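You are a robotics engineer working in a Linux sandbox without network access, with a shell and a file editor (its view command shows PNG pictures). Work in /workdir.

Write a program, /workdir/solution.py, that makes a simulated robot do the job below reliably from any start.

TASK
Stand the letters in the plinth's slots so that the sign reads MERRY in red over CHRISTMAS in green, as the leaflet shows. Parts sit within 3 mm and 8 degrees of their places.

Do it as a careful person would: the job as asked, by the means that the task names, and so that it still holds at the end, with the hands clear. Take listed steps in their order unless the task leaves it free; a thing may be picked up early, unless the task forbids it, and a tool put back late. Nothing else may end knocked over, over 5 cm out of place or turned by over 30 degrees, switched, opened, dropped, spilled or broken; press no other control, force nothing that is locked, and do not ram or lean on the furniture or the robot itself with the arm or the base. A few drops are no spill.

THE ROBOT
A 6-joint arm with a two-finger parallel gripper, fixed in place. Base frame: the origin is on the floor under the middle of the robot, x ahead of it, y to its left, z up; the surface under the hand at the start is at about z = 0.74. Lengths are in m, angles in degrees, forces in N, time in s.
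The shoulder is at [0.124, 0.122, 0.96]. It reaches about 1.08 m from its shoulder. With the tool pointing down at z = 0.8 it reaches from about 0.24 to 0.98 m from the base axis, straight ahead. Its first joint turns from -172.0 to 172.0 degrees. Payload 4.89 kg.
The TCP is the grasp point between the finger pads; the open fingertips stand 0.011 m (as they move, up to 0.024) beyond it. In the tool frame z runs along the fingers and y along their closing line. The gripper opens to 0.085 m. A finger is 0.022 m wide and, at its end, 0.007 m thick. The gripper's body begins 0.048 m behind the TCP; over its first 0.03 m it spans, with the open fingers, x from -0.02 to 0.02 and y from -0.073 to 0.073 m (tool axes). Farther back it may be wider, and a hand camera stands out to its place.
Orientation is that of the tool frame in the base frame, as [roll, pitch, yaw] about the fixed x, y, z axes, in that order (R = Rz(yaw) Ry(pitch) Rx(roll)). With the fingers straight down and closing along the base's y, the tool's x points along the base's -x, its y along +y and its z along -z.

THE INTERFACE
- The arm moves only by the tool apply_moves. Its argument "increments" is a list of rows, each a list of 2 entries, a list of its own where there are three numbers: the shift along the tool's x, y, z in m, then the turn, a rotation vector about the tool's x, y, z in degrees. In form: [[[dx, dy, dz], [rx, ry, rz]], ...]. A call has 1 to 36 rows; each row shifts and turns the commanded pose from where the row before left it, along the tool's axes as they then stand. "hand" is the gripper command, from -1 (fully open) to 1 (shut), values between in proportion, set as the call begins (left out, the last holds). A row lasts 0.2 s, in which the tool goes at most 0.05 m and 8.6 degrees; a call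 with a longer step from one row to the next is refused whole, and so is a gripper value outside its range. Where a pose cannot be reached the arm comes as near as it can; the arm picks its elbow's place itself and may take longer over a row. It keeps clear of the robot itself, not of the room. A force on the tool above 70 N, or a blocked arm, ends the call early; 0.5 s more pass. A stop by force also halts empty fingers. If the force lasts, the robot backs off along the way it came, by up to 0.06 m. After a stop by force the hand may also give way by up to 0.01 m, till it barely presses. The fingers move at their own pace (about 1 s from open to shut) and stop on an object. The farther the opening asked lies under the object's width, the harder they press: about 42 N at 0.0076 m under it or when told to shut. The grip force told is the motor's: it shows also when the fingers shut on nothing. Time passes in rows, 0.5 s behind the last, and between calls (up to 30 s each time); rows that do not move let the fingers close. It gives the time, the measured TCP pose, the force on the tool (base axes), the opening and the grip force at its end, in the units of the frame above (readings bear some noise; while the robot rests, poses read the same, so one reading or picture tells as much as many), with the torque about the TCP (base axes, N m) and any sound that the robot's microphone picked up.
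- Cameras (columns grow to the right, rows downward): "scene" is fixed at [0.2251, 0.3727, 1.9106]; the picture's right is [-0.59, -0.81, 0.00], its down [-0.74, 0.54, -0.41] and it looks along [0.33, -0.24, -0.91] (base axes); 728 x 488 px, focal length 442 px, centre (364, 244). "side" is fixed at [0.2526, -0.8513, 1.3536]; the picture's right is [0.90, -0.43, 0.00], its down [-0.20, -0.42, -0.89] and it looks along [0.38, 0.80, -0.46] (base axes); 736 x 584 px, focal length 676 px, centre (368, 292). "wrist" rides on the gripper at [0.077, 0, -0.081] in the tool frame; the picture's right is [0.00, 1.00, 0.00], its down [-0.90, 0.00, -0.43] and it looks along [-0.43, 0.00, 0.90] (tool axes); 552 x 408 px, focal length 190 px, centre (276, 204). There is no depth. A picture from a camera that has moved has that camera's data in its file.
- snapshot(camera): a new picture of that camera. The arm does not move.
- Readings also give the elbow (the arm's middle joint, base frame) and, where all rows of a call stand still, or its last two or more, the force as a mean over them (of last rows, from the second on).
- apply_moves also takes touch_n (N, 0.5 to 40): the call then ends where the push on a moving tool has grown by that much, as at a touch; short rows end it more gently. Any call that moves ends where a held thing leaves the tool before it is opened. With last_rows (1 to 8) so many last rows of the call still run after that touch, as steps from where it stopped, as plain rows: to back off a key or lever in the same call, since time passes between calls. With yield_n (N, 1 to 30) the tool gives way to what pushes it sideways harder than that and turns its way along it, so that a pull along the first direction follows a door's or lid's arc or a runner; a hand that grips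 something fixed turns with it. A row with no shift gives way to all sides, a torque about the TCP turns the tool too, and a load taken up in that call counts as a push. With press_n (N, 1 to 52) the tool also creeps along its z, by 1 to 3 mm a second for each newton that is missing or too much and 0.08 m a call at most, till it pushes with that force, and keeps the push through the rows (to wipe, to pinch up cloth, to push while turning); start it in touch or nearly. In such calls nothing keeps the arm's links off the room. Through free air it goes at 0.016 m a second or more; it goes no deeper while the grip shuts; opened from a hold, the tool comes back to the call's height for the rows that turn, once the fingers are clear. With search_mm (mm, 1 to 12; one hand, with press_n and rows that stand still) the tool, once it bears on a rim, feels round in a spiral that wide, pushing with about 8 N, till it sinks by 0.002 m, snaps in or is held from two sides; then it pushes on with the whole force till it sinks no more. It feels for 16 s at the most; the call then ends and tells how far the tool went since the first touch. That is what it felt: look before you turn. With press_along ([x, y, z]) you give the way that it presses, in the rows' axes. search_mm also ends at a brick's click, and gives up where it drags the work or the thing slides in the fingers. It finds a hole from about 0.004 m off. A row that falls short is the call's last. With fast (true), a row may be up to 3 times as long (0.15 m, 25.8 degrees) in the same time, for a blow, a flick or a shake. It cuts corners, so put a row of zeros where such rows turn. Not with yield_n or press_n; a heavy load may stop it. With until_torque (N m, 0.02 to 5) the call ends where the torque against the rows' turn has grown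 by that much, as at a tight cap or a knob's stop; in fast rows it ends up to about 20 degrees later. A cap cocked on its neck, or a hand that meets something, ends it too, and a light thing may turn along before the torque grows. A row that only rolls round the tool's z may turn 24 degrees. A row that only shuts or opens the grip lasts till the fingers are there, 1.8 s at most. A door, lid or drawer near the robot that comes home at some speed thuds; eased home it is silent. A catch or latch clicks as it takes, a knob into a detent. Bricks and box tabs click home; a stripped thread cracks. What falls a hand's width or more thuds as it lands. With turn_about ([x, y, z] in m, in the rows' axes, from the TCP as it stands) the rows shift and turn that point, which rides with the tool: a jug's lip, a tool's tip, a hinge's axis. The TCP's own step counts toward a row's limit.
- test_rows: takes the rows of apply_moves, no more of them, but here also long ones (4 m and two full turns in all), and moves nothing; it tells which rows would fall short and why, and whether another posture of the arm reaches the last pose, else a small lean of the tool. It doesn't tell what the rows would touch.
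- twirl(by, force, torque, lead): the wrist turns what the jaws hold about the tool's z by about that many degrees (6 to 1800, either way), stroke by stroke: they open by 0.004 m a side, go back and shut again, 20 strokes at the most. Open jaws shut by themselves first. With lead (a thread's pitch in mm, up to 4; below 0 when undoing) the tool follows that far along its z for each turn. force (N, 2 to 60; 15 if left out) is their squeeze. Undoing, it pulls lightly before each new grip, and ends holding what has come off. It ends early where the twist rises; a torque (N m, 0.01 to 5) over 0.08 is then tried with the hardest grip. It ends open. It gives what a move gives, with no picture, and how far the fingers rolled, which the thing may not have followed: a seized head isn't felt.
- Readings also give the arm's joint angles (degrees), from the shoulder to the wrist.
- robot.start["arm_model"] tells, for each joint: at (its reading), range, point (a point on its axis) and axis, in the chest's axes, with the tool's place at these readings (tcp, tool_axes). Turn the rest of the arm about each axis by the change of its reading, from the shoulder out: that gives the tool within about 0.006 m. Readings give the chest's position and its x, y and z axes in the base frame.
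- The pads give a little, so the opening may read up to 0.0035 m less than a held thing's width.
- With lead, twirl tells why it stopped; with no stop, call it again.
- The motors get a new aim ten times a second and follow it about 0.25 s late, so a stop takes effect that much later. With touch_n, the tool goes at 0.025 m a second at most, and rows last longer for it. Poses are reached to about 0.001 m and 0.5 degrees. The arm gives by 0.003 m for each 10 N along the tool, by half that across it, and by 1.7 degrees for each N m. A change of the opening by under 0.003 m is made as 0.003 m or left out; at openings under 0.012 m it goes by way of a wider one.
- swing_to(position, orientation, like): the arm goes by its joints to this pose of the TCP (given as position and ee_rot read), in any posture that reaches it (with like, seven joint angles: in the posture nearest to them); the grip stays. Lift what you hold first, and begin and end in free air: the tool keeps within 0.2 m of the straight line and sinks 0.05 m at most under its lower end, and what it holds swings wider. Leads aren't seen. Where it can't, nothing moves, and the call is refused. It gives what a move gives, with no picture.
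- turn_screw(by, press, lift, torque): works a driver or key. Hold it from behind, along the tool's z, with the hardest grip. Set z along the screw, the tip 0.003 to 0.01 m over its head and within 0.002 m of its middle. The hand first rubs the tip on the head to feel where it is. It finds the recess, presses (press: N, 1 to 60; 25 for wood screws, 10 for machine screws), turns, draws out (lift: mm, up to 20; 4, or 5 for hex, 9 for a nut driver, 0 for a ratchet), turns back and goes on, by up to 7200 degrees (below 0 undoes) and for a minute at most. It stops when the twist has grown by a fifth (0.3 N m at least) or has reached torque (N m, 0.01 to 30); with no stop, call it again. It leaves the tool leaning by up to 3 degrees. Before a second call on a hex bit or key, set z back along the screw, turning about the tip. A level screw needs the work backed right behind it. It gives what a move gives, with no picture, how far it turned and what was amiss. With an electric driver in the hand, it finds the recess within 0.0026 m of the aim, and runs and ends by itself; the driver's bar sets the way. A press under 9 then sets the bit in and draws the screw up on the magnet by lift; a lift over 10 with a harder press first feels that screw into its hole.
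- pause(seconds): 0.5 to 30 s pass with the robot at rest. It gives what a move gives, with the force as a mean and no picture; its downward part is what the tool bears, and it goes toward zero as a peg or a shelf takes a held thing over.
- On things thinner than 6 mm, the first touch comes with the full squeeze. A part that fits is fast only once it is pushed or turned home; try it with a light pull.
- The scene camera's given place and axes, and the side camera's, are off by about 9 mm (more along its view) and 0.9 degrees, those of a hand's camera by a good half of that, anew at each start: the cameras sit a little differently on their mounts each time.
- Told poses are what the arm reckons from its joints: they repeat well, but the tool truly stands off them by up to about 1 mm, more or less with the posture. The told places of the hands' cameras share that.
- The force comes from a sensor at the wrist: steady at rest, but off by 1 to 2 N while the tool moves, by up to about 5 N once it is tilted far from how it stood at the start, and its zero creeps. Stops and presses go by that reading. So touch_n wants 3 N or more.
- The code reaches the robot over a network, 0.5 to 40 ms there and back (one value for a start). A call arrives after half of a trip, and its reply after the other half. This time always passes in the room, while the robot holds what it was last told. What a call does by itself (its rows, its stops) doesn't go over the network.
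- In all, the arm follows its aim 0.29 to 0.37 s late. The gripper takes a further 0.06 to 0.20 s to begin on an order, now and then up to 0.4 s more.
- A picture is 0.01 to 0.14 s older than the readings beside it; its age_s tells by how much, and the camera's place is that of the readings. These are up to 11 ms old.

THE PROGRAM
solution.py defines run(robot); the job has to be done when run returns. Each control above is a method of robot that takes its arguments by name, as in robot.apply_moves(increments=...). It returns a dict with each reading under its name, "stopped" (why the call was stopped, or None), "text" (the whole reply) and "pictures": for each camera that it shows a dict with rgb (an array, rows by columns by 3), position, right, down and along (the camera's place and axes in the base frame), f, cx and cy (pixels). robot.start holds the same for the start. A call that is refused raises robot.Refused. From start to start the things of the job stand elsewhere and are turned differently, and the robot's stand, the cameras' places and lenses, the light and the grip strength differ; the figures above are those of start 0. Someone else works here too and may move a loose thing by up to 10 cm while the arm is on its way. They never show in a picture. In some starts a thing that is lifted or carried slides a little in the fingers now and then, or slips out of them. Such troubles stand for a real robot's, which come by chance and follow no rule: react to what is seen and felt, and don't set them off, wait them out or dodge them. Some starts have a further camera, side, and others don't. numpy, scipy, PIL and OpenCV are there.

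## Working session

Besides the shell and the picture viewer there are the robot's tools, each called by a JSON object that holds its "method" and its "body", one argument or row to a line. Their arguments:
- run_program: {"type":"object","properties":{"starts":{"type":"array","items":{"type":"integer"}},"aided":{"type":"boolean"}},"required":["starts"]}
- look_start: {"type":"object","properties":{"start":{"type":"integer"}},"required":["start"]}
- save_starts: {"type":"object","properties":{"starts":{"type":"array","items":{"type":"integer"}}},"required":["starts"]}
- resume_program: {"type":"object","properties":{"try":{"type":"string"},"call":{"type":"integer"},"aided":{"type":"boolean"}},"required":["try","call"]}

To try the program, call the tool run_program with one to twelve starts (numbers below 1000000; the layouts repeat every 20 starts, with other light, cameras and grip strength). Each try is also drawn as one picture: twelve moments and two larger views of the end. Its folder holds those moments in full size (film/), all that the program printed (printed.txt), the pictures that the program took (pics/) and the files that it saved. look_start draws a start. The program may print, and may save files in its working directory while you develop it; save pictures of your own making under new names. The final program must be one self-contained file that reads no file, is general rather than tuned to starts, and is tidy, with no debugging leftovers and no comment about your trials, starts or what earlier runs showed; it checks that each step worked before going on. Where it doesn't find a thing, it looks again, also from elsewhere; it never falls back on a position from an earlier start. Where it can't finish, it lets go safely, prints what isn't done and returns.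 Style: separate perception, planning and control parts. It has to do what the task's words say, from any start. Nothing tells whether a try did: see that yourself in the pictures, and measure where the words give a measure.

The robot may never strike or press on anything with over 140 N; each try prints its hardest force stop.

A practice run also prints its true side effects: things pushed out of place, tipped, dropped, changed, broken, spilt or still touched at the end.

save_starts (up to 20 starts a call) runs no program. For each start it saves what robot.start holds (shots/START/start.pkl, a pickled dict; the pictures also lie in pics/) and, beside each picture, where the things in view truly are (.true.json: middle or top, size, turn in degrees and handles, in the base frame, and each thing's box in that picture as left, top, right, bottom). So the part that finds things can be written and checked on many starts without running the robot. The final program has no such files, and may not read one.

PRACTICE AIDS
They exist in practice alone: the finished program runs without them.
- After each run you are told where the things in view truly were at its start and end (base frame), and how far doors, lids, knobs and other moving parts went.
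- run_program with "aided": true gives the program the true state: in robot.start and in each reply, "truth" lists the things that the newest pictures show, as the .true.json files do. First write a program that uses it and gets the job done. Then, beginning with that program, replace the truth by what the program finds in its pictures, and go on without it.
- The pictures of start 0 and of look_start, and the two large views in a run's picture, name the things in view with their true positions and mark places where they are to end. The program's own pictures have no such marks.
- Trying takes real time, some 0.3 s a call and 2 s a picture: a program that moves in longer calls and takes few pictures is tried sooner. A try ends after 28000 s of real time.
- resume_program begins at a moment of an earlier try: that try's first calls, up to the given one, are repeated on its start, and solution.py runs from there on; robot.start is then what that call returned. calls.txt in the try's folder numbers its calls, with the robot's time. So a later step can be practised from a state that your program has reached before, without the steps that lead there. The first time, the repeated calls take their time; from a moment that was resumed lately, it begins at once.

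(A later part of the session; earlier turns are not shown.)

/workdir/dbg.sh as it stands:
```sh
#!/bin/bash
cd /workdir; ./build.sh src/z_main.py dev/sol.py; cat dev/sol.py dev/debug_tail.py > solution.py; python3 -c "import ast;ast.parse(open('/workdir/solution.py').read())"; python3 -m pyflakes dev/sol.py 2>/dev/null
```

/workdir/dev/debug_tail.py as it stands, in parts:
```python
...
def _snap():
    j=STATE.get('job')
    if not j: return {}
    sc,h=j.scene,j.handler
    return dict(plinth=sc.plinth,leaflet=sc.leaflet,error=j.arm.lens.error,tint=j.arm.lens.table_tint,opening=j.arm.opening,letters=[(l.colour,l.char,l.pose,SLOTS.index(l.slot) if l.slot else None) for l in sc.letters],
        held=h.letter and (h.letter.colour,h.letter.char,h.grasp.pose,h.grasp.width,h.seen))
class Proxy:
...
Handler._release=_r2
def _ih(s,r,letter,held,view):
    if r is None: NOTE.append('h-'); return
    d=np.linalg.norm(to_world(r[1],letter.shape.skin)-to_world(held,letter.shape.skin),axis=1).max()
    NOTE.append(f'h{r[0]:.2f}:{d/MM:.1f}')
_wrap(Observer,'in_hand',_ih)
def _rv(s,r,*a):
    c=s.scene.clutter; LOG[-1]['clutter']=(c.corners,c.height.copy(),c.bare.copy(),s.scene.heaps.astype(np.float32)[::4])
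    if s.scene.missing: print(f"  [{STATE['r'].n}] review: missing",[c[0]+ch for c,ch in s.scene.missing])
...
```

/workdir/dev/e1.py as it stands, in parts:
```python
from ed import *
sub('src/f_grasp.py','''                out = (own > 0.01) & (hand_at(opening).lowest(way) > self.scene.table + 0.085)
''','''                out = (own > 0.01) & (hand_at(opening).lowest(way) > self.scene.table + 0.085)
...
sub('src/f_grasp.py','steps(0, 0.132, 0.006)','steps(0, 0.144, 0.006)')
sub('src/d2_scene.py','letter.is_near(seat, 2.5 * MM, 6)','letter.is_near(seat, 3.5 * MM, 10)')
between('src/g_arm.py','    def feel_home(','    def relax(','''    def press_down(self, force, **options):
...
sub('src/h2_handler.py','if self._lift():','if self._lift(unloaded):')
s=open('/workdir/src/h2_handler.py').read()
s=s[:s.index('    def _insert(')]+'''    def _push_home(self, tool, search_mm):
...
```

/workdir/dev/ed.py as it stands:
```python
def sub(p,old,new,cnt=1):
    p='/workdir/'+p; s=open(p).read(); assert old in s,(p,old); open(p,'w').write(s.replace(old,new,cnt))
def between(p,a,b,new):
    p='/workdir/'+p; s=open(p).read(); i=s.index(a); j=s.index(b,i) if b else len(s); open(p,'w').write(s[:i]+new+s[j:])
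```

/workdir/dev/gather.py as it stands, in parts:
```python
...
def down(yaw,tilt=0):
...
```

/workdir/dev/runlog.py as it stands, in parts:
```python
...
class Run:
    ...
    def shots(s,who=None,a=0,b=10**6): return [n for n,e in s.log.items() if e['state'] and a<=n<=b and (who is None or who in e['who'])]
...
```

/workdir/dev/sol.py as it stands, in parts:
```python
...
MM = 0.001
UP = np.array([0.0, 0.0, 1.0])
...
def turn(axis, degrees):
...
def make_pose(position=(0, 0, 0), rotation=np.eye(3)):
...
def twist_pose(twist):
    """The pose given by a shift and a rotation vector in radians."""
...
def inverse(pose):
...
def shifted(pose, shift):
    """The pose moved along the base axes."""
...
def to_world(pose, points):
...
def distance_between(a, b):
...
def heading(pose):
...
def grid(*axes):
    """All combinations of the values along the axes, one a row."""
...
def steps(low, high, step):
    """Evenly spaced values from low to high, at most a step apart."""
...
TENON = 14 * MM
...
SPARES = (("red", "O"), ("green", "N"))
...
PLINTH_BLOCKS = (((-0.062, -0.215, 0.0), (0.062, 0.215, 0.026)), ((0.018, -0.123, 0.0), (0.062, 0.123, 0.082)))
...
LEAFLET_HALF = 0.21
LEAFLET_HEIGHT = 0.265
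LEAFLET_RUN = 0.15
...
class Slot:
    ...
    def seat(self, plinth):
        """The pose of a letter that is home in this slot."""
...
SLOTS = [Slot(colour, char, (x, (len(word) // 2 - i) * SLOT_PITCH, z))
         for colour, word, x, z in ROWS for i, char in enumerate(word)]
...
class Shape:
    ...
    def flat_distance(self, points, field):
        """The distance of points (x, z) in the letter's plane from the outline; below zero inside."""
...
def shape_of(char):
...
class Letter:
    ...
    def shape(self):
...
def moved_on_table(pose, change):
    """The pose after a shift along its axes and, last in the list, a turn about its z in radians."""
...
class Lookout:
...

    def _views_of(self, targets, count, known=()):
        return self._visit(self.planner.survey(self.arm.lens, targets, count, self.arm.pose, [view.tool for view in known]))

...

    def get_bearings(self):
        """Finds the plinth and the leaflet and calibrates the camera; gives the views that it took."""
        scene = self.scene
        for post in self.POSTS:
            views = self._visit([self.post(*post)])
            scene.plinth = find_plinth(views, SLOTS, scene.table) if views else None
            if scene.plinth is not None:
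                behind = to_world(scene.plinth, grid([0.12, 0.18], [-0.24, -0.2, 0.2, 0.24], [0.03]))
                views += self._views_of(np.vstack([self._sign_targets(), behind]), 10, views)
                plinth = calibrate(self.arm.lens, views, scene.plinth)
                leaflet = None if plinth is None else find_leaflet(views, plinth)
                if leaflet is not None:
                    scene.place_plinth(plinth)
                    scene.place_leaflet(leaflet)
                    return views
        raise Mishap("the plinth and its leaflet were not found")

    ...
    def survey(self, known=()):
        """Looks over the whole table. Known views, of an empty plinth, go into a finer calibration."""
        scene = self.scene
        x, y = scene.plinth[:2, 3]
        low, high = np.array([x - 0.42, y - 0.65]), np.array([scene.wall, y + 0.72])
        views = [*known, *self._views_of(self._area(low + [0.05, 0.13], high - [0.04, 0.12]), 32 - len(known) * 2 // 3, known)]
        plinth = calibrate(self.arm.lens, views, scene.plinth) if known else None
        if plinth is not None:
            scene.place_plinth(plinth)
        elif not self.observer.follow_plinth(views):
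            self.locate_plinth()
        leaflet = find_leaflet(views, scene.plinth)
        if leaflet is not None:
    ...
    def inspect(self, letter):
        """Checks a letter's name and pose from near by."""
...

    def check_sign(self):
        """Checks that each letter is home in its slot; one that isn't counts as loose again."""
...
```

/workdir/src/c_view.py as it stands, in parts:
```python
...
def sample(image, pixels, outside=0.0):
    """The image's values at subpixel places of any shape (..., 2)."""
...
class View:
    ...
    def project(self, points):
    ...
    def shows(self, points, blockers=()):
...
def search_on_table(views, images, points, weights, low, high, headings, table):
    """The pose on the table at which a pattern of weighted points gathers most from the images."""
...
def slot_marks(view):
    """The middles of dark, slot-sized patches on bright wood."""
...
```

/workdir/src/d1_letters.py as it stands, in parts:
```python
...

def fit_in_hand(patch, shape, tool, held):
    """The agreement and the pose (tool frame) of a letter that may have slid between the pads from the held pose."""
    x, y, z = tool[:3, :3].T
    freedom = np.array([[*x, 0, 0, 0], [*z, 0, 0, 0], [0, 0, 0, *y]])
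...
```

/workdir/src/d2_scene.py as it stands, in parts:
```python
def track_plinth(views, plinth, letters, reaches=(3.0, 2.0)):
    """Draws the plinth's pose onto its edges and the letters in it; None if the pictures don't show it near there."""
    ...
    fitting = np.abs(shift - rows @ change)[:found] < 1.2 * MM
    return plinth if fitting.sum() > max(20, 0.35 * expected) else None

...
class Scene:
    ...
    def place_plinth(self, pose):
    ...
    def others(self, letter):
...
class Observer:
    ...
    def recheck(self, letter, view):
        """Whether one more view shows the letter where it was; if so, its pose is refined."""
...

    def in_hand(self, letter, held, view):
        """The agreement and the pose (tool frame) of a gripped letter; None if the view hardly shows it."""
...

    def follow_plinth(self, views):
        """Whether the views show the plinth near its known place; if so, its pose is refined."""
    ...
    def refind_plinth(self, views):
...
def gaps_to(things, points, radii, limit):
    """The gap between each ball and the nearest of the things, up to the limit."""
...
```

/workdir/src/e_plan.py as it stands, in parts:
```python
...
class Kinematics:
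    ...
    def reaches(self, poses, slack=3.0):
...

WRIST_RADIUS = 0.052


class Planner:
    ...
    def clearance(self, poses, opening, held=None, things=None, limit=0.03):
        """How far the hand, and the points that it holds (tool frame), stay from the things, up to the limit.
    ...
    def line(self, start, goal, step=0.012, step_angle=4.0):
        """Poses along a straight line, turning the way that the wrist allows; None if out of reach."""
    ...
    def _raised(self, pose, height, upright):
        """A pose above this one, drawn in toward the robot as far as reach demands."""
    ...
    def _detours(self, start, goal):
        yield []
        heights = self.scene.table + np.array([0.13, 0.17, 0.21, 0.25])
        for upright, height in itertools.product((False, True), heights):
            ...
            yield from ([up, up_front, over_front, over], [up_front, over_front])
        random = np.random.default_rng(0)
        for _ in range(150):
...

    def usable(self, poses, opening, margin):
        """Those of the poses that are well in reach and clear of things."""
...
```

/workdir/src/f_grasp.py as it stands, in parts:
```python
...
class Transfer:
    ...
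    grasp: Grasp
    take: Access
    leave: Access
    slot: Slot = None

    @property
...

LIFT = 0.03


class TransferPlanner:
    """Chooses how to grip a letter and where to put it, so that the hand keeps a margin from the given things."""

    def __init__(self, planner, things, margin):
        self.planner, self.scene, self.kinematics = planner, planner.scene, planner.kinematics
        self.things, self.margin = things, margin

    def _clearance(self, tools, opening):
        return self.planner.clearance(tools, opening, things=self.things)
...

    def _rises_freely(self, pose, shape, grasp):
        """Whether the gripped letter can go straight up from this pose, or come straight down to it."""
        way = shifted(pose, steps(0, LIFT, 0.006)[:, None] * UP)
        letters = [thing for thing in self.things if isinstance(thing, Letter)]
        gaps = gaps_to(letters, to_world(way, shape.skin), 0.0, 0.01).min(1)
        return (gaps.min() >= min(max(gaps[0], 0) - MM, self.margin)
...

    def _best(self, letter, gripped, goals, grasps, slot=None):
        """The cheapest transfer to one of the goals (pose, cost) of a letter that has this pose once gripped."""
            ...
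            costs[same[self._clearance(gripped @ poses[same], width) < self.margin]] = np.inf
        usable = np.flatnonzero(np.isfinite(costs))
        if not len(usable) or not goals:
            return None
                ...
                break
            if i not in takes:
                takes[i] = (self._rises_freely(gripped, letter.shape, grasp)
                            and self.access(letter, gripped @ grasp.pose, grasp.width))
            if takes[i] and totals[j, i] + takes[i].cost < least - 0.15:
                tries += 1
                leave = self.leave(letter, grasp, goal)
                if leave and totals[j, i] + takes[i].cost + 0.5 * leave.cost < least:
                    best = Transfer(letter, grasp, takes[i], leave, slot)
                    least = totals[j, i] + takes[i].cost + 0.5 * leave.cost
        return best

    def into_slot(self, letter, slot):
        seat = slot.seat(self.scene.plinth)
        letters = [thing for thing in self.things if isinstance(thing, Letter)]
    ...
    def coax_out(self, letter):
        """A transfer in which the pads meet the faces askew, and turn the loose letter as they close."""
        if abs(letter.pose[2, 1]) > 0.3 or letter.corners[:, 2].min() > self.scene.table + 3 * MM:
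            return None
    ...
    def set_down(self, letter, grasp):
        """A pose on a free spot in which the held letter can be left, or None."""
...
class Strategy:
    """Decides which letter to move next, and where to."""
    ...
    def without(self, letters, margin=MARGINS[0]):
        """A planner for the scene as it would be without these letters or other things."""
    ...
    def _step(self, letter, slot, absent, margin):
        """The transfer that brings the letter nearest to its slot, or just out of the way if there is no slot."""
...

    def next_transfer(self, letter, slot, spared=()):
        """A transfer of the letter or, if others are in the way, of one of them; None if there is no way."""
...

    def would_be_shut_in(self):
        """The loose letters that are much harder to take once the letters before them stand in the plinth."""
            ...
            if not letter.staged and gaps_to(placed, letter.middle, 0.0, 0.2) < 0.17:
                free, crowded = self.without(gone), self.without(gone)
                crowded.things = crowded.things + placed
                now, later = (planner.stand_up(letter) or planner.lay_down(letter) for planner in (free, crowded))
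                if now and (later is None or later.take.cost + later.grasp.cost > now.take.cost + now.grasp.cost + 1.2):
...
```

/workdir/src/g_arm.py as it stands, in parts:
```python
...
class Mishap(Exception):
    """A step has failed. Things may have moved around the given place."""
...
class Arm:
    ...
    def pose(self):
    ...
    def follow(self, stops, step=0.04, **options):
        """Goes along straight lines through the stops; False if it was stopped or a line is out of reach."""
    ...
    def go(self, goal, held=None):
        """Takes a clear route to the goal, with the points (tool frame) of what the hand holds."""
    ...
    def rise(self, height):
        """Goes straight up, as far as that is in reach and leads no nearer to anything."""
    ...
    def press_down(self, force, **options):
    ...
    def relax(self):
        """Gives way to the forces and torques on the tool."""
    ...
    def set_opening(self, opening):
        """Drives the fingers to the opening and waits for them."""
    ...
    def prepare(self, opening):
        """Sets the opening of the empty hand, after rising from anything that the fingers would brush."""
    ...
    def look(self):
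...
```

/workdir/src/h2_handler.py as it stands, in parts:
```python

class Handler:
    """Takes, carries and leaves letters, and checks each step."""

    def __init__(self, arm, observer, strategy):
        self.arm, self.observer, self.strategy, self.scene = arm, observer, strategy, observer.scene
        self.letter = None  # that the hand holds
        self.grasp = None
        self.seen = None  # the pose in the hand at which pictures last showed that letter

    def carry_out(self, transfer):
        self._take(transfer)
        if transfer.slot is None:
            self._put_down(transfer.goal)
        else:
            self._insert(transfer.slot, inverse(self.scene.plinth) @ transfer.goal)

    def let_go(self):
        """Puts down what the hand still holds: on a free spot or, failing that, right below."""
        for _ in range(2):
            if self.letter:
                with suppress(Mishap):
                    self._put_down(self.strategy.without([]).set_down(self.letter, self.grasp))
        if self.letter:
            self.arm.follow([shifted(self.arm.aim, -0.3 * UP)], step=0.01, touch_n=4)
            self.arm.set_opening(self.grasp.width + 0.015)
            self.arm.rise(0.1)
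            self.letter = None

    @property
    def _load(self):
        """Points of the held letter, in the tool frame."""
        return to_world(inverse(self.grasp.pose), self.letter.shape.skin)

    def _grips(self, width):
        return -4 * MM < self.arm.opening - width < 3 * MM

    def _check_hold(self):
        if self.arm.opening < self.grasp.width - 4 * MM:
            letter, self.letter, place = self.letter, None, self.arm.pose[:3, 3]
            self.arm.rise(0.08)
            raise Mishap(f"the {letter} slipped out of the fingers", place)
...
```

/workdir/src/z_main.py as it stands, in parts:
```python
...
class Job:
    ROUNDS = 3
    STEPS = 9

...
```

```bash
cd /workdir; export OMP_NUM_THREADS=1 OPENBLAS_NUM_THREADS=1; cat > dev/e2.py <<'EOF'
from ed import *
# no in-hand vision
s=open('/workdir/src/d1_letters.py').read(); open('/workdir/src/d1_letters.py','w').write(s[:s.index('\n\ndef fit_in_hand')])
between('src/d2_scene.py','    def in_hand(','    def follow_plinth(','')

# routes
between('src/e_plan.py','        random = np.random.default_rng(0)','    def usable(','''
    def _roundabout_ways(self, start, goal):
        random = np.random.default_rng(0)
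        for _ in range(150):
            ends = [self._raised(p, self.scene.table + random.choice(ROUTE_HEIGHTS), random.random() < 0.3) for p in (start, goal)]
            yield [shifted(p, random.normal(0, 0.05, 3) * [1, 1, 0.5]) @ make_pose(rotation=turn("z", random.normal(0, 40)))
                   for p in ends]

    def route(self, start, goal, opening, held=None):
        """Waypoints from start to goal, or None. Only near its ends may a route pass closer than its margin."""
        ends = self.clearance(np.stack([start, goal]), opening, held)
        wide, tight = (0.018, 0.15), (0.012, 0.03)
        for ways, (margin, widening) in (([[]] if distance_between(start, goal) < 0.07 else [], (0.012, 0.0)),
                                         (self._detours(start, goal), wide), (self._detours(start, goal), tight),
                                         (self._roundabout_ways(start, goal), tight)):
            for via in ways:
                stops = [start, *via, goal]
                legs = [self.line(a, b) for a, b in zip(stops, stops[1:])]
                if any(leg is None for leg in legs):
                    continue
                poses = np.concatenate(legs)
                needed = [gap - 2 * MM + widening * distance_between(poses, end) for gap, end in zip(ends, (start, goal))]
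                needed = np.minimum(np.minimum(*needed), margin)
                if all((self.clearance(poses[k::4], opening, held) >= needed[k::4]).all()
                       for k in range(min(4, len(poses)))):
                    return stops[1:]
        return None

''')
sub('src/e_plan.py','np.array([0.13, 0.17, 0.21, 0.25])','ROUTE_HEIGHTS')
sub('src/e_plan.py','WRIST_RADIUS = 0.052\n','WRIST_RADIUS = 0.052\nROUTE_HEIGHTS = np.array([0.13, 0.17, 0.21, 0.25])\n')

# pulls
sub('src/f_grasp.py','''    take: Access
    leave: Access
''','''    take: Access
    pull: np.ndarray  # the shift that frees the gripped letter before it is lifted
    leave: Access
''')
sub('src/f_grasp.py','''LIFT = 0.03
''','''LIFT = 0.03
NO_PULL = np.zeros(3)
PULLS = [turn("yz", (-climb, way)) @ [length, 0, 0] for length, climb, way in grid((0.015, 0.03), (50, 10), range(0, 360, 30))]


def lifting(pose, pull):
    """The poses along a pull and the lift after it."""
    share = steps(0, 1, 0.2)[:, None]
    return shifted(pose, np.vstack([share * pull, pull + share * LIFT * UP]))
''')
between('src/f_grasp.py','    def _rises_freely(','    def _best(','''    def _snags(self, way, shape, things):
        """Whether a letter that goes this way gets deeper into the things than it is at first."""
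        gaps = gaps_to(things, to_world(way, shape.skin), 0.0, 0.01)
        depth = np.maximum(min(max(gaps[0].min(), 0) - MM, self.margin) - gaps, 0).sum(1)
        return depth.max() > depth[0] + 0.5 * MM

    def _pulls(self, pose, shape):
        """The pulls after which a letter at this pose can be lifted; one that stands can only go straight up."""
        if not self._snags(lifting(pose, NO_PULL), shape, self.letters):
            return [NO_PULL]
        things = self.letters + self.scene.blockers
        free = [pull for pull in PULLS if pose[2, 2] < 0.99 and not self._snags(lifting(pose, pull), shape, things)]
        return sorted(free, key=lambda pull: -gaps_to(things, to_world(lifting(pose, pull), shape.skin), 0.0, 4 * MM).sum())[:5]

    def _hand_passes(self, pose, pull, grasp):
        tools = lifting(pose, pull) @ grasp.pose
        return self.kinematics.reaches(tools, 2.0).all() and self._clearance(tools, grasp.width).min() >= self.margin

    def leave(self, letter, grasp, goal):
        """The way out of the grasp once the letter has been lowered to the goal, or None."""
        if self._snags(lifting(goal, NO_PULL), letter.shape, self.letters) or not self._hand_passes(goal, NO_PULL, grasp):
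            return None
        return self.access(replace(letter, pose=goal), goal @ grasp.pose, grasp.width)

''')
sub('src/f_grasp.py','''        self.things, self.margin = things, margin
''','''        self.things, self.margin = things, margin
        self.letters = [thing for thing in things if isinstance(thing, Letter)]
''')
sub('src/f_grasp.py','''        usable = np.flatnonzero(np.isfinite(costs))
        if not len(usable) or not goals:''','''        usable, pulls = np.flatnonzero(np.isfinite(costs)), self._pulls(gripped, letter.shape)
        if not (len(usable) and pulls and goals):''')
between('src/f_grasp.py','            if i not in takes:','    def into_slot(','''            if i not in takes:
                pull = next((pull for pull in pulls if self._hand_passes(gripped, pull, grasp)), None)
                takes[i] = pull is not None and self.access(letter, gripped @ grasp.pose, grasp.width), pull
            take, pull = takes[i]
            if take and totals[j, i] + take.cost < least - 0.15:
                tries += 1
                leave = self.leave(letter, grasp, goal)
                if leave and totals[j, i] + take.cost + 0.5 * leave.cost < least:
                    best = Transfer(letter, grasp, take, pull, leave, slot)
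                    least = totals[j, i] + take.cost + 0.5 * leave.cost
        return best

''')
sub('src/f_grasp.py','''        letters = [thing for thing in self.things if isinstance(thing, Letter)]
        if gaps_to(letters, to_world(seat,''','''        if gaps_to(self.letters, to_world(seat,''')
sub('src/f_grasp.py','''        if abs(letter.pose[2, 1]) > 0.3 or letter''','''        if letter.staged or abs(letter.pose[2, 1]) > 0.3 or letter''')
between('src/f_grasp.py','    def next_transfer(','    def would_be_shut_in(','''    def _make_way(self, letter, slot, margin, spared, seated_too):
        """A transfer of one of the fewest neighbours that have to go before the letter can be moved, or None."""
        places = [letter.middle] + ([slot.seat(self.scene.plinth)[:3, 3]] if slot else [])
        apart = {other: np.linalg.norm(other.middle - places, axis=1).min() for other in self.scene.others(letter)
                 if (seated_too or not other.slot) and (other.colour, other.char) not in SPARES and other not in spared}
        near = sorted((other for other in apart if apart[other] < 0.17), key=lambda other: (bool(other.slot), apart[other]))
        if len(spared) > 1 or not near or not self._step(letter, slot, near, margin):
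            return None
        for other in near[::-1]:
            fewer = [kept for kept in near if kept is not other]
            near = fewer if fewer and self._step(letter, slot, fewer, margin) else near
        return next(filter(None, (self.next_transfer(other, None, (*spared, letter)) for other in near)), None)

    def _options(self, letter, slot, spared):
        for margin in self.MARGINS:
            yield self._step(letter, slot, [], margin)
            yield self._make_way(letter, slot, margin, spared, False)
            yield self.without([letter], margin).coax_out(letter)
        yield self._make_way(letter, slot, self.MARGINS[-1], spared, True)
        yield self._step(letter, slot, [], -3 * MM)
        yield self.without([letter], -3 * MM).coax_out(letter)
        yield self._step(letter, slot, [self.scene.clutter], 0.0)

    def next_transfer(self, letter, slot, spared=()):
        """The safest transfer of the letter or, if others are in the way, of one of them; None if there is no way."""
        return next(filter(None, self._options(letter, slot, spared)), None)

''')
sub('src/f_grasp.py','''                free, crowded = self.without(gone), self.without(gone)
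                crowded.things = crowded.things + placed
''','''                free = self.without(gone)
                crowded = TransferPlanner(self.planner, free.things + placed, free.margin)
''')

open('/workdir/src/h2_handler.py','w').write('''

class Handler:
    """Takes, carries and leaves letters, and checks each step."""

    def __init__(self, arm, observer, strategy):
        self.arm, self.observer, self.strategy, self.scene = arm, observer, strategy, observer.scene
        self.letter = None  # that the hand holds
        self.grasp = None
        self.unloaded = 0.0  # the upward force that the wrist felt before it took the letter

    def carry_out(self, transfer):
        self._take(transfer)
        if transfer.slot is None:
            self._put_down(transfer.goal)
        else:
            self._insert(transfer.slot, inverse(self.scene.plinth) @ transfer.goal)

    def let_go(self):
        """Puts down what the hand still holds: on a free spot or, failing that, right below."""
        for _ in range(2):
            if self.letter:
                with suppress(Mishap):
                    self._put_down(self.strategy.without([]).set_down(self.letter, self.grasp))
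        if self.letter:
            self.arm.follow([shifted(self.arm.aim, -0.3 * UP)], step=0.004, touch_n=4)
            self.arm.set_opening(self.grasp.width + 0.015)
            self.arm.rise(0.1)
            self.letter = None

    def _check_hold(self):
        if self.arm.opening < self.grasp.width - 4 * MM:
            letter, self.letter, place = self.letter, None, self.arm.pose[:3, 3]
            self.arm.rise(0.08)
            raise Mishap(f"the {letter} slipped out of the fingers", place)

    def _carry(self, goal):
        try:
            self.arm.go(goal, to_world(inverse(self.grasp.pose), self.letter.shape.skin))
        finally:
            self._check_hold()

    def _take(self, transfer):
        arm, letter, access, planned = self.arm, transfer.letter, transfer.take, transfer.letter.pose
        arm.prepare(access.opening)
        arm.go(access.outside)
        if not self.observer.recheck(letter, arm.look()):
            self.scene.letters.remove(letter)
            raise Mishap(f"the {letter} is not as it was seen", letter.middle)
        outside, tool = (letter.pose @ inverse(planned) @ pose for pose in (access.outside, access.tool))
        arm.follow([outside, tool], step=0.01, touch_n=5)
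        if distance_between(arm.pose, tool) < 2.5 * MM:
            # The pads centre the letter between them; along them it is gripped where the tool has really come to.
            off = inverse(tool) @ arm.pose
            roll = Rotation.from_matrix(off[:3, :3]).as_rotvec()[1]
            grasp = replace(transfer.grasp, pose=transfer.grasp.pose @ twist_pose([off[0, 3], 0, off[2, 3], 0, roll, 0]))
            self.unloaded = arm.upward_force
            arm.set_opening(0.0)
            if -4 * MM < arm.opening - grasp.width < 3 * MM:
                self.scene.letters.remove(letter)
                self.letter, self.grasp, letter.slot = letter, grasp, None
                if self._lift(transfer.pull):
                    return
                self.letter = None
                self.scene.letters.append(letter)
        self.scene.failed_grasps.append(tool)
        arm.set_opening(access.opening)
        arm.follow([outside], step=0.01)
        raise Mishap(f"the {letter} could not be picked up", letter.middle)

    def _lift(self, pull=NO_PULL):
        """Frees and lifts the gripped letter; False, with the letter back down, if it sticks in something."""
        arm, start = self.arm, self.arm.aim
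        if pull.any() and not arm.follow([shifted(start, pull)], step=0.003, touch_n=6):
            arm.relax()
        for force, wiggle in ((5, 0), (7, 0), (7, 3), (7, -6)):
            if wiggle:
                tenon = make_pose(to_world(inverse(self.grasp.pose), TENON / 2 * UP))
                arm.follow([arm.aim @ tenon @ make_pose(rotation=turn("y", wiggle)) @ inverse(tenon)])
            height = start[2, 3] + pull[2] + LIFT
            lifted = arm.follow([shifted(arm.aim, (height - arm.aim[2, 3]) * UP)], step=0.005, touch_n=force)
            self._check_hold()
            if lifted and self.unloaded - arm.upward_force < 4.5:
                return True
            if lifted:
                break
            arm.relax()
        arm.follow([shifted(start, pull), start], step=0.005, touch_n=25)
        return False

    def _way_out(self, goal):
        for margin in (*Strategy.MARGINS, -3 * MM):
            leave = self.strategy.without([], margin).leave(self.letter, self.grasp, goal)
            if leave:
                return leave
        raise Mishap(f"there is no room to leave the {self.letter}")

    def _release(self, leave):
        """Opens the fingers and backs away. The letter is then part of the scene again."""
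        arm, letter = self.arm, self.letter
        off = arm.aim[:3, 3] - leave.tool[:3, 3]
        self.letter, letter.pose, letter.views = None, shifted(leave.tool @ inverse(self.grasp.pose), off * [1, 1, 0]), ()
        self.scene.letters.append(letter)
        arm.set_opening(leave.opening)
        arm.follow([shifted(leave.outside, off)], step=0.012)
        return letter

    def _put_down(self, goal):
        if goal is None:
            raise Mishap("no free spot was found")
        leave = self._way_out(goal)
        self._carry(shifted(leave.tool, LIFT * UP))
        self.arm.follow([shifted(leave.tool, -0.012 * UP)], step=0.002, touch_n=5)
        self._check_hold()
        self._release(leave).staged = True

    def _hover(self, seat):
        """Brings the letter over its seat (plinth frame), looking at the plinth on the way down."""
        arm, scene = self.arm, self.scene
        for height in (0.085, LIFT):
            tool = shifted(scene.plinth @ seat @ self.grasp.pose, height * UP)
            if height == LIFT or len(arm.planner.usable(tool[None], self.grasp.width, 5 * MM)):
                self._carry(tool)
                view = arm.look()
                if not self.observer.follow_plinth([view]) and not self.observer.refind_plinth([view]):
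                    raise Mishap("the plinth is not where it was", scene.plinth[:3, 3])

    def _push_home(self, tool, search_mm):
        """Lowers the hand toward the tool pose, feeling for the slot if the letter lands on the rim; whether it went in."""
        arm = self.arm
        arm.follow([shifted(tool, (arm.aim[2, 3] - tool[2, 3]) * UP), shifted(tool, -7 * MM * UP)], step=0.002, touch_n=12)
        self._check_hold()
        landed = arm.pose[2, 3]
        entered = landed - tool[2, 3] < TENON - 4 * MM
        if not entered:
            arm.press_down(12, search_mm=search_mm)
            entered = landed - arm.pose[2, 3] > 4 * MM
        if entered and arm.pose[2, 3] - tool[2, 3] > 2 * MM:
            arm.press_down(18, yield_n=2)
            arm.relax()
        self._check_hold()
        return entered

    def _insert(self, slot, seat):
        """Stands the letter in the slot. It counts as home if it was felt to bottom out; else it has to be looked at."""
        arm = self.arm
        self._hover(seat)
        leave = self._way_out(self.scene.plinth @ seat)
        for search_mm in (4, 8):
            if self._push_home(leave.tool, search_mm) or not self._lift():
                home = abs(arm.pose[2, 3] - leave.tool[2, 3]) < 2 * MM
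                letter = self._release(leave)
                if home:
                    letter.slot, letter.pose = slot, slot.seat(self.scene.plinth)
                return
        raise Mishap(f"the {self.letter} did not go into its slot", arm.pose[:3, 3])
''')
sub('src/z_main.py','STEPS = 9','STEPS = 14')
sub('dev/debug_tail.py',',h.grasp.width,h.seen))',',h.grasp.width,None))')
between('dev/debug_tail.py','def _ih(','def _rv(','')
EOF
cd dev && python e2.py && cd .. && cat dbg.sh build.sh && ./dbg.sh; cat dev/t8.py
```

```text
#!/bin/bash
cd /workdir; ./build.sh src/z_main.py dev/sol.py; cat dev/sol.py dev/debug_tail.py > solution.py; python3 -c "import ast;ast.parse(open('/workdir/solution.py').read())"; python3 -m pyflakes dev/sol.py 2>/dev/null
#!/bin/bash
# build.sh [main file] [output]
cd /workdir; cat $(ls src/[a-h]*.py) ${1:-src/z_main.py} > ${2:-solution.py}
from t5 import *
def dry(sc,kin,verbose=True):
    P=Planner(kin,sc); St=Strategy(P); out=[]; pose=make_pose((0.55,0.1,0.95),TOOL_DOWN); ok=True
    def do(tr):
        nonlocal pose,ok
        L=tr.letter; note=''
        if P.route(pose,tr.take.outside,tr.take.opening) is None: note+=' NOROUTE1'
        sc.letters.remove(L); held=to_world(inverse(tr.grasp.pose),L.shape.skin)
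        if P.route(shifted(tr.take.tool,LIFT*UP),shifted(tr.leave.tool,LIFT*UP),tr.grasp.width,held) is None: note+=' NOROUTE2'
        sc.letters.append(L); L.pose=tr.goal; L.slot=tr.slot; L.staged=True; pose=tr.leave.outside
        ok&=not note
        if not tr.slot or note or tr.take.cost>1.5 or tr.leave.cost>1.7: out.append(f"{L}: {'slot' if tr.slot else 'table t%.0f'%L.tilt} {descr(tr)}{note}")
    for L in St.would_be_shut_in():
        out.append(f'early {L}'); tr=St.next_transfer(L,None)
        if tr: do(tr)
    for slot in SLOTS:
        for k in range(6):
            L=St.choose(slot); tr=St.next_transfer(L,slot)
            if tr is None: out.append(f'{L} NONE'); ok=False; break
            do(tr)
            if tr.slot: break
        else: out.append('LOOP'); ok=False
    return ok,out
if __name__=='__main__':
  for s in map(int,sys.argv[1:]):
    sc=pickle.load(open(f'cache/scene{s}.pkl','rb')); t=time.time()
    for l in sc.letters: l.staged=False; l.failures=0
    ok,out=dry(sc,Kinematics(load(s))); print(s,ok,f'{time.time()-t:.0f}s',' | '.join(out),flush=True)
```

```bash
cd /workdir; sed -n '/^def plinth_edges/,$p' src/c_view.py | head -150; grep -n "^def \|^class " src/c_view.py
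```

```text
def plinth_edges(slots, outline):
    """Points on the rims of slots and on the plinth's upper edges, each with the way into the wood."""
    edges = []
    for slot, side in itertools.product(slots, (-1, 1)):
        x, y, z = slot.middle
        edges += [(x + side * SLOT_HALF[0], y + t * SLOT_HALF[1], z, side, 0, 0) for t in (-0.6, -0.2, 0.2, 0.6)]
        edges += [(x + t * SLOT_HALF[0], y + side * SLOT_HALF[1], z, 0, side, 0) for t in (-0.4, 0, 0.4)]
    if outline:
        (x0, y0, _), (x1, y1, z) = PLINTH_BLOCKS[0]
        edges += [(x0, y, z, 1, 0, 0) for y in steps(y0 + 0.01, y1 - 0.01, 0.01)]
        edges += [(x, y, z, 0, -np.sign(y), 0) for x in steps(x0 + 0.005, x1 - 0.005, 0.01) for y in (y0, y1)]
    edges = np.array(edges)
    return edges[:, :3], edges[:, 3:]


def measure_edges(view, points, inward, reach, blockers):
    """Finds, near where the points show, the step up to bright wood: which are found, where, and the normals."""
    at = view.project(points)
    along = unit(view.project(points + np.cross(UP, inward) * MM) - at)
    normal = along[:, ::-1] * [1, -1]
    normal *= np.sign(dot(view.project(points + inward * MM) - at, normal))[:, None]
    offsets = np.arange(-reach - 2, reach + 2.01, 0.25)
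    lines = at[:, None] + offsets[:, None] * normal[:, None]
    profile = sample(view.rgb[..., 0].astype(np.float32), lines)
    rise = np.maximum(profile[:, 4:] - profile[:, :-4], 0)
    peak = (rise * np.exp(-(offsets[2:-2] / (2 * reach)) ** 2))[:, 6:-6].argmax(1) + 6
    window = np.take_along_axis(rise, peak[:, None] + np.arange(-5, 6), 1)
    place = offsets[2:-2][peak] + (window ** 2 @ np.arange(-5, 6)) / ((window ** 2).sum(1) + 1e-6) * 0.25
    found = (window.max(1) > 0.1 * view.exposure) & (np.abs(place) < reach - 0.2)
    found &= view.shows(points + 2 * MM * UP, blockers) & (sample(view.clear, lines[:, [0, -1]]).min(1) > 0)
    for paint in view.paint.values():
        found &= sample(paint, lines[:, ::2]).max(1) < 128
    return found, at + place[:, None] * normal, normal


def moved_on_table(pose, change):
    """The pose after a shift along its axes and, last in the list, a turn about its z in radians."""
    shift = np.zeros(3)
    shift[:len(change) - 1] = change[:-1]
    return pose @ make_pose(shift, turn("z", np.degrees(change[-1])))


def calibrate(lens, views, plinth):
    """Fits the camera's mount and the plinth's pose to the slots in all views; the pose, or None."""
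    middles = np.array([slot.middle for slot in SLOTS])
    marks = [slot_marks(view) for view in views]

    def shown(view, state, points):
        world = to_world(moved_on_table(plinth, state[6:]), points)
        return lens.pixels(to_local(view.told @ twist_pose(state[:6]), world))

    def solve(misfit, state, scale):
        prior = np.r_[[1 / 0.01] * 3, [1 / 0.02] * 3, 0, 0, 1 / 0.01, 0] * 0.2
        return least_squares(lambda s: np.r_[misfit(s), s * prior], state, loss="cauchy", f_scale=scale, x_scale=0.01)

    state = np.r_[lens.error, np.zeros(4)]
    for radius in (16, 8, 3):
        pairs = []
        for view, found in zip(views, marks):
            if len(found):
                apart = np.linalg.norm(shown(view, state, middles)[:, None] - found, axis=2)
                near = (apart.min(1) < radius) & (apart.argmin(0)[apart.argmin(1)] == np.arange(len(middles)))
                if near.sum() >= 3:
                    pairs.append((view, middles[near], found[apart.argmin(1)[near]]))
        if len(pairs) < 5:
            return None
        state = solve(lambda s: np.concatenate([(shown(v, s, p) - q).ravel() for v, p, q in pairs]), state, radius / 6).x

    points, inward = plinth_edges(SLOTS, outline=False)
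    for _ in range(2):
        lens.adopt(state[:6], views)
        pose = moved_on_table(plinth, state[6:])
        seen = [(view, *measure_edges(view, to_world(pose, points), inward @ pose[:3, :3].T, 2.0, plinth_boxes(pose)))
                for view, _, _ in pairs]
        fit = solve(lambda s: np.concatenate([dot(shown(v, s, points[ok]) - at[ok], n[ok]) for v, ok, at, n in seen]),
                    state, 0.4)
        state = fit.x
    lens.adopt(state[:6], views)
    return moved_on_table(plinth, state[6:]) if len(fit.fun) > 300 and np.median(np.abs(fit.fun)) < 0.5 else None


6:def sample(image, pixels, outside=0.0):
15:def ramp(values, low, high):
19:def told_pose(picture):
24:class Lens:
77:class View:
148:def search_on_table(views, images, points, weights, low, high, headings, table):
174:def find_plinth(views, empty, table, low=(0.42, -0.35), high=(0.92, 0.55)):
192:def find_leaflet(views, plinth):
208:def slot_marks(view):
218:def plinth_edges(slots, outline):
233:def measure_edges(view, points, inward, reach, blockers):
253:def moved_on_table(pose, change):
260:def calibrate(lens, views, plinth):
```

```bash
cd /workdir; sed -n '77,207p' src/c_view.py
```

```text
class View:
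    """One picture of the hand camera."""

    def __init__(self, lens, picture, opening):
        self.lens, self.rgb, self.opening = lens, picture["rgb"], opening
        self.told = told_pose(picture)
        self.tool = self.told @ inverse(lens.told_mount)

    def forget(self):
        for name in ("pose", "clear", "exposure", "paint", "wood"):
            self.__dict__.pop(name, None)

    @cached_property
    def pose(self):
        return self.told @ twist_pose(self.lens.error)

    @property
    def eye(self):
        return self.pose[:3, 3]

    def project(self, points):
        return self.lens.pixels(to_local(self.pose, points))

    @cached_property
    def clear(self):
        return self.lens.past_hand(self.opening)

    def shows(self, points, blockers=()):
        seen = sample(self.clear, self.project(points)) > 0
        for box in blockers:
            seen &= ~box.hides(self.eye, points)
        return seen

    def _balanced(self):
        return self.rgb.astype(np.float32) / self.lens.table_tint

    @cached_property
    def exposure(self):
        """The grey level of the table."""
        rgb = self._balanced()[::3, ::3][self.clear[::3, ::3] > 0]
        grey = np.ptp(rgb, axis=1) < 0.07 * rgb[:, 1]
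        return float(np.median(rgb[grey, 1] if grey.sum() > 200 else rgb[:, 1])) + 1.0

    @property
    def brightness(self):
        return self._balanced().mean(-1) / np.float32(self.exposure)

    @property
    def greyness(self):
        """How far each pixel has the table's tint, from 0 to 1."""
        r, g, b = cv2.split(cv2.GaussianBlur(self._balanced(), (0, 0), 0.6))
        level = (r + g + b) / 3 + 12
        return ramp(np.abs(r - b) / level, 0.17, 0.11) * ramp(np.abs(g - (r + b) / 2) / level, 0.08, 0.05)

    @cached_property
    def wood(self):
        """How far each pixel has the warm tint of wood, from 0 to 255."""
        r, g, b = cv2.split(self._balanced())
        warm = (r - b) / (r + 15)
        return (255 * ramp(warm, 0.07, 0.2) * ramp((g - b) / (np.abs(r - b) + 2), 0.12, 0.28)).astype(np.uint8)

    @cached_property
    def paint(self):
        """For each colour of paint, how far each pixel has it, from 0 to 255."""
        r, g, b = cv2.split(self._balanced())
        greenness = (g - (r + b) / 2) / ((r + g + b) / 3 + 12)
        red = ramp(-greenness, 0.06, 0.28)
        green = ramp(greenness - 0.08 * np.maximum(r - b, 0) / (r + 12), 0.04, 0.22) * ramp(g, 200, 160)
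        return {"red": (255 * red).astype(np.uint8), "green": (255 * green).astype(np.uint8)}


def search_on_table(views, images, points, weights, low, high, headings, table):
    """The pose on the table at which a pattern of weighted points gathers most from the images."""
    cell = 3 * MM
    rim = int(np.hypot(points[:, 0], points[:, 1]).max() / cell) + 2
    nx, ny = ((np.array(high) - low) / cell).astype(int)
    xs, ys = low[0] + np.arange(-rim, nx + rim) * cell, low[1] + np.arange(-rim, ny + rim) * cell
    layers = {}
    for height in np.unique(points[:, 2]):
        plane = grid(xs, ys, [table + height])
        total, count = 0.0, 0.3
        for view, image in zip(views, images):
            seen = view.shows(plane)
            total, count = total + seen * sample(image, view.project(plane)), count + seen
        layers[height] = (total / count).reshape(len(xs), len(ys)).astype(np.float32)
    best = (-np.inf, None)
    for yaw in headings:
        score = np.zeros((nx, ny), np.float32)
        offsets = np.round(points @ turn("z", yaw).T / cell).astype(int) + rim
        for (i, j, _), height, weight in zip(offsets, points[:, 2], weights):
            score += np.float32(weight) * layers[height][i:i + nx, j:j + ny]
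        i, j = np.unravel_index(score.argmax(), score.shape)
        if score[i, j] > best[0]:
            best = (float(score[i, j]), make_pose((xs[i + rim], ys[j + rim], table), turn("z", yaw)))
    return best


def find_plinth(views, empty, table, low=(0.42, -0.35), high=(0.92, 0.55)):
    """A rough pose of the plinth from its pale outline and its dark empty slots, or None."""
    pattern = []
    for slot in empty:
        x, y, z = slot.middle
        share = 1.0 / max(len(empty), 5)
        pattern += [(x, y + d, z, -share / 2) for d in (-0.004, 0.004)]
        pattern += [(x + dx, y + dy, z, share / 4) for dx, dy in ((0.015, 0), (-0.015, 0), (0, 0.023), (0, -0.023))]
    (x0, y0, _), (x1, y1, top) = PLINTH_BLOCKS[0]
    rim = [(x0, y, 1, 0) for y in steps(y0 + 0.02, y1 - 0.02, 0.04)]
    rim += [(x, y, 0, -np.sign(y)) for x in steps(x0 + 0.01, x1 - 0.01, 0.02) for y in (y0, y1)]
    pattern += [(x + s * dx * 0.007, y + s * dy * 0.007, top, s / len(rim)) for x, y, dx, dy in rim for s in (-1, 1)]
    pattern = np.array(pattern)
    images = [np.clip(view.brightness - 1, -0.5, 0.5) + view.wood * np.float32(0.3 / 255) for view in views]
    score, pose = search_on_table(views, images, pattern[:, :3], pattern[:, 3], low, high, steps(-40, 40, 1.5), table)
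    return pose if score > 0.25 else None


def find_leaflet(views, plinth):
    """The pose of the leaflet from the edges of its white board, or None."""
    pattern = []
    for y in steps(-0.19, 0.19, 0.025):
        pattern += [(0.006, y, 0.006, 1.0), (-0.008, y, 0.0, -1.0)]
    for z, side in itertools.product(steps(0.02, 0.14, 0.02), (-1, 1)):
        x = z * LEAFLET_RUN / LEAFLET_HEIGHT
        pattern += [(x, side * (LEAFLET_HALF - 0.006), z, 1.0), (x, side * (LEAFLET_HALF + 0.008), z, -1.0)]
    pattern = np.array(pattern)
    images = [np.clip(view.brightness, 0.8, 1.4) - view.wood * np.float32(0.3 / 255) for view in views]
    x, y, table = plinth[:3, 3]
    score, pose = search_on_table(views, images, pattern[:, :3], pattern[:, 3] * 2 / len(pattern),
                                  (x + 0.075, y - 0.2), (x + 0.3, y + 0.2), steps(-24, 24, 2), table)
    return pose if score > 0.08 else None
```

```bash
cd /workdir/dev; export OMP_NUM_THREADS=1 OPENBLAS_NUM_THREADS=1; cat > t19.py <<'EOF'
from runlog import *
import inspect
src=inspect.getsource(S.track_plinth).replace("return plinth if fitting.sum() > max(20, 0.35 * expected) else None","return plinth,fitting.sum(),expected")
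exec(src,S.__dict__); rng=np.random.default_rng(0)
A=[];B=[]
for name in sys.argv[1:]:
    R=Run(name)
    for n in R.shots('_hover'):
        sc=R.scene(n); V=[R.view(n)]
        p,f,e=S.track_plinth(V,sc.plinth,sc.letters,(6.,3.,2.)); A.append((f,e,f/(e+1e-9)))
        if f<30 or f<0.5*e: print(name,n,R.log[n]['state']['held'][1],f,e,(distance_between(p,sc.plinth)/MM).round(1))
        a=rng.uniform(0,6.28); d=rng.uniform(0.02,0.1); sc.place_plinth(moved_on_table(sc.plinth,[d*np.cos(a),d*np.sin(a),0]))
        p,f,e=S.track_plinth(V,sc.plinth,sc.letters,(6.,3.,2.)); B.append((f,e,f/(e+1e-9)))
        if f>0.35*e: print('   wrong accepted',n,f,e,np.round([d*np.cos(a)/MM,d*np.sin(a)/MM]))
print(np.percentile(A,[0,2,10,50],axis=0)); print(np.percentile(B,[50,90,98,100],axis=0))
EOF
(python t19.py 011_start{7,8,10} > /tmp/a.txt & python t19.py 011_start{11,12,13} > /tmp/b.txt; wait; cat /tmp/a.txt /tmp/b.txt)
```

```text
   wrong accepted 152 58 141 [ -4. -34.]
011_start7 192 C 49 117 0.6
011_start7 194 C 37 92 0.4
011_start7 362 S 24 33 0.2
   wrong accepted 216 25 67 [  3. -60.]
011_start8 366 S 26 33 0.7
   wrong accepted 153 138 158 [-2. 39.]
011_start10 734 S 26 51 0.9
011_start10 736 S 19 49 0.3
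011_start10 778 S 27 49 0.9
[[19.     33.      0.3878]
 [25.32   34.32    0.4131]
 [37.9    51.6     0.7565]
 [78.5    83.      0.9448]]
[[  4.5     84.5      0.0482]
 [ 20.     165.       0.2222]
 [ 54.7    200.04     0.3861]
 [138.     207.       0.8734]]
   wrong accepted 224 60 145 [ -4. -34.]
011_start11 451 S 29 40 0.2
011_start12 407 S 23 33 0.5
   wrong accepted 169 124 155 [-2. 39.]
011_start13 401 S 26 33 0.5
[[23.     33.      0.6705]
 [27.98   34.32    0.704 ]
 [45.7    51.3     0.8118]
 [80.5    83.5     0.9246]]
[[  5.5     89.       0.0503]
 [ 25.7    166.1      0.1939]
 [ 43.5    194.72     0.3637]
 [124.     212.       0.8   ]]
```

```bash
cd /workdir; export OMP_NUM_THREADS=1 OPENBLAS_NUM_THREADS=1; cat > dev/e3.py <<'EOF'
from ed import *
between('src/c_view.py','def search_on_table(','def slot_marks(','''def search_on_table(views, clues, low, high, headings, table):
    """The best score, and the pose on the table at which the clues gather it.

    A clue is a function that gives an image for a view, with the points (x, y, z, weight) at which that is read.
    """
    cell = 3 * MM
    rim = int(max(np.hypot(x, y) for _, pattern in clues for x, y, _, _ in pattern) / cell) + 2
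    nx, ny = ((np.array(high) - low) / cell).astype(int)
    xs, ys = low[0] + np.arange(-rim, nx + rim) * cell, low[1] + np.arange(-rim, ny + rim) * cell
    layers = []
    for image_of, pattern in clues:
        images, pattern = [image_of(view) for view in views], np.reshape(pattern, (-1, 4))
        for height in np.unique(pattern[:, 2]):
            plane = grid(xs, ys, [table + height])
            total, count = 0.0, 0.3
            for view, image in zip(views, images):
                seen = view.shows(plane)
                total, count = total + seen * sample(image, view.project(plane)), count + seen
            layers.append(((total / count).reshape(len(xs), len(ys)).astype(np.float32), pattern[pattern[:, 2] == height]))
    best = (-np.inf, None)
    for yaw in headings:
        score = np.zeros((nx, ny), np.float32)
        for layer, points in layers:
            offsets = np.round(points[:, :3] @ turn("z", yaw).T / cell).astype(int) + rim
            for (i, j, _), weight in zip(offsets, points[:, 3]):
                score += np.float32(weight) * layer[i:i + nx, j:j + ny]
        i, j = np.unravel_index(score.argmax(), score.shape)
        if score[i, j] > best[0]:
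            best = (float(score[i, j]), make_pose((xs[i + rim], ys[j + rim], table), turn("z", yaw)))
    return best


def find_plinth(views, empty, table, low=(0.42, -0.35), high=(0.92, 0.55)):
    """A rough pose of the plinth from its pale outline, its dark empty slots and the letters in the others, or None."""
    pale, paint = [], {}
    for slot in SLOTS:
        x, y, z = slot.middle
        share = 1.0 / len(SLOTS)
        if slot in empty:
            pale += [(x, y + d, z, -share / 2) for d in (-0.004, 0.004)]
            pale += [(x + dx, y + dy, z, share / 4) for dx, dy in ((0.015, 0), (-0.015, 0), (0, 0.023), (0, -0.023))]
        else:
            along, up = grid(steps(-0.021, 0.021, 0.003), (0.03, 0.05)).T
            inside = shape_of(slot.char).flat_distance(np.column_stack([along, up + TENON]), shape_of(slot.char).paint_field) < 0
            paint.setdefault(slot.colour, []).extend(
                (x, y - a, z + u, share * (hit / inside.sum() - 0.4 / len(inside))) for a, u, hit in zip(along, up, inside))
    (x0, y0, _), (x1, y1, top) = PLINTH_BLOCKS[0]
    rim = [(x0, y, 1, 0) for y in steps(y0 + 0.02, y1 - 0.02, 0.04)]
    rim += [(x, y, 0, -np.sign(y)) for x in steps(x0 + 0.01, x1 - 0.01, 0.02) for y in (y0, y1)]
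    pale += [(x + s * dx * 0.007, y + s * dy * 0.007, top, s / len(rim)) for x, y, dx, dy in rim for s in (-1, 1)]
    clues = [(lambda view: np.clip(view.brightness - 1, -0.5, 0.5) + view.wood * np.float32(0.3 / 255), pale)]
    clues += [(lambda view, colour=colour: view.paint[colour] / np.float32(255), paint[colour]) for colour in paint]
    score, pose = search_on_table(views, clues, low, high, steps(-45, 45, 1.5), table)
    return pose if score > 0.25 else None


def find_leaflet(views, plinth):
    """The pose of the leaflet from the edges of its white board, or None."""
    pattern = []
    for y in steps(-0.19, 0.19, 0.025):
        pattern += [(0.006, y, 0.006, 1.0), (-0.008, y, 0.0, -1.0)]
    for z, side in itertools.product(steps(0.02, 0.14, 0.02), (-1, 1)):
        x = z * LEAFLET_RUN / LEAFLET_HEIGHT
        pattern += [(x, side * (LEAFLET_HALF - 0.006), z, 1.0), (x, side * (LEAFLET_HALF + 0.008), z, -1.0)]
    clue = (lambda view: np.clip(view.brightness, 0.8, 1.4) - view.wood * np.float32(0.3 / 255), pattern)
    x, y, table = plinth[:3, 3]
    score, pose = search_on_table(views, [clue], (x + 0.075, y - 0.2), (x + 0.3, y + 0.2), steps(-24, 24, 2), table)
    return pose if score > 0.04 * len(pattern) else None


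''')
sub('src/d2_scene.py','max(20, 0.35 * expected)','max(8, 0.3 * expected)')
EOF
cd dev; python e3.py; cd ..; ./dbg.sh; cd dev; cat > t20.py <<'EOF'
from runlog import *
import inspect
exec(inspect.getsource(S.find_plinth).replace("return pose if score > 0.25 else None","return score,pose"),S.__dict__)
for name in sys.argv[1:]:
    R=Run(name); out=[]
    sets=[('post',R.shots('locate_plinth')[:1]),('sign',[n for n in R.shots('check_sign') if '_views_of' in R.log[n]['who']][:10]),('first',R.shots('get_bearings')[:1])]
    s=R.shots('search')
    for k in range(0,min(len(s),30),10): sets.append(('search',[n for n in s[k:k+10] if n-s[k]<25]))
    for nm,ns in sets:
        if not ns: continue
        sc=R.scene(ns[-1] if nm!='first' else 77 if 77 in R.shots() else R.shots('inspect')[0]); t=time.time()
        score,p=S.find_plinth([R.view(n) for n in ns],sc.empty_slots,sc.table,sc.plinth[:2,3]-0.16,sc.plinth[:2,3]+0.16)
        d=(p[:2,3]-sc.plinth[:2,3])/MM; out.append(f'{nm}{len(sc.empty_slots)} {score:.2f} {d[0]:.0f},{d[1]:.0f},{heading(p)-heading(sc.plinth):.0f} {time.time()-t:.0f}s')
    print(name,' | '.join(out))
EOF
(python t20.py 011_start{7,8,9,10} 010_start{1,2,3} > /tmp/a.txt & python t20.py 011_start{11,12,13} 010_start{4,5,6} > /tmp/b.txt; wait; cat /tmp/a.txt /tmp/b.txt)
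```

```text
011_start7 post0 0.95 -1,-1,-0 0s | sign0 0.96 -4,-1,-0 0s | first14 1.11 -1,-1,-0 0s
011_start8 post0 0.93 -1,-1,-0 0s | sign0 0.95 -4,-1,-0 0s | first14 0.92 2,-4,-0 0s
011_start9 post0 0.95 -1,-1,1 0s | sign0 0.98 -4,-1,-0 0s | first14 1.19 2,-1,-0 0s
011_start10 post2 0.89 -1,-1,-0 0s | sign2 0.90 -4,-1,0 1s | first14 0.97 2,-1,-0 0s | search6 1.08 -1,-1,-0 0s | search3 0.93 -1,-1,-0 0s | search3 0.98 -1,-1,-0 0s
010_start1 post0 0.91 2,-1,-1 0s | sign0 0.92 -4,-1,0 0s | first14 0.95 2,2,0 0s
010_start2 post0 0.88 2,2,-0 0s | sign0 0.91 -4,-1,-0 0s | first14 0.78 2,-1,0 0s
010_start3 post0 0.80 -4,-1,0 0s | sign0 0.87 -1,-1,0 1s | first14 0.84 2,-1,-0 0s | search1 0.90 -1,-1,-1 1s
011_start11 post0 1.00 -1,2,0 0s | sign0 0.98 -4,-1,-0 1s | first14 1.20 2,-4,0 0s | search11 1.15 -1,2,-0 0s
011_start12 post0 0.94 -1,-1,0 0s | sign0 0.95 -4,-1,-0 1s | first14 1.07 -1,-1,-0 0s
011_start13 post0 0.84 -4,-1,-0 0s | sign0 1.00 -4,-1,-0 1s | first14 0.91 -1,2,-0 0s
010_start4 post0 0.83 -1,-1,-0 0s | sign0 0.93 -4,-1,-0 1s | first14 0.76 -1,2,0 0s | search11 0.68 -1,-4,0 0s | search11 0.71 -1,-1,0 0s
010_start5 post0 0.97 -1,-1,0 0s | sign0 0.89 -4,-1,1 1s | first14 1.02 -1,2,0 0s
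010_start6 post0 0.94 -1,-1,0 0s | sign0 0.93 -4,-1,0 1s | first14 1.00 2,-1,-0 0s
```

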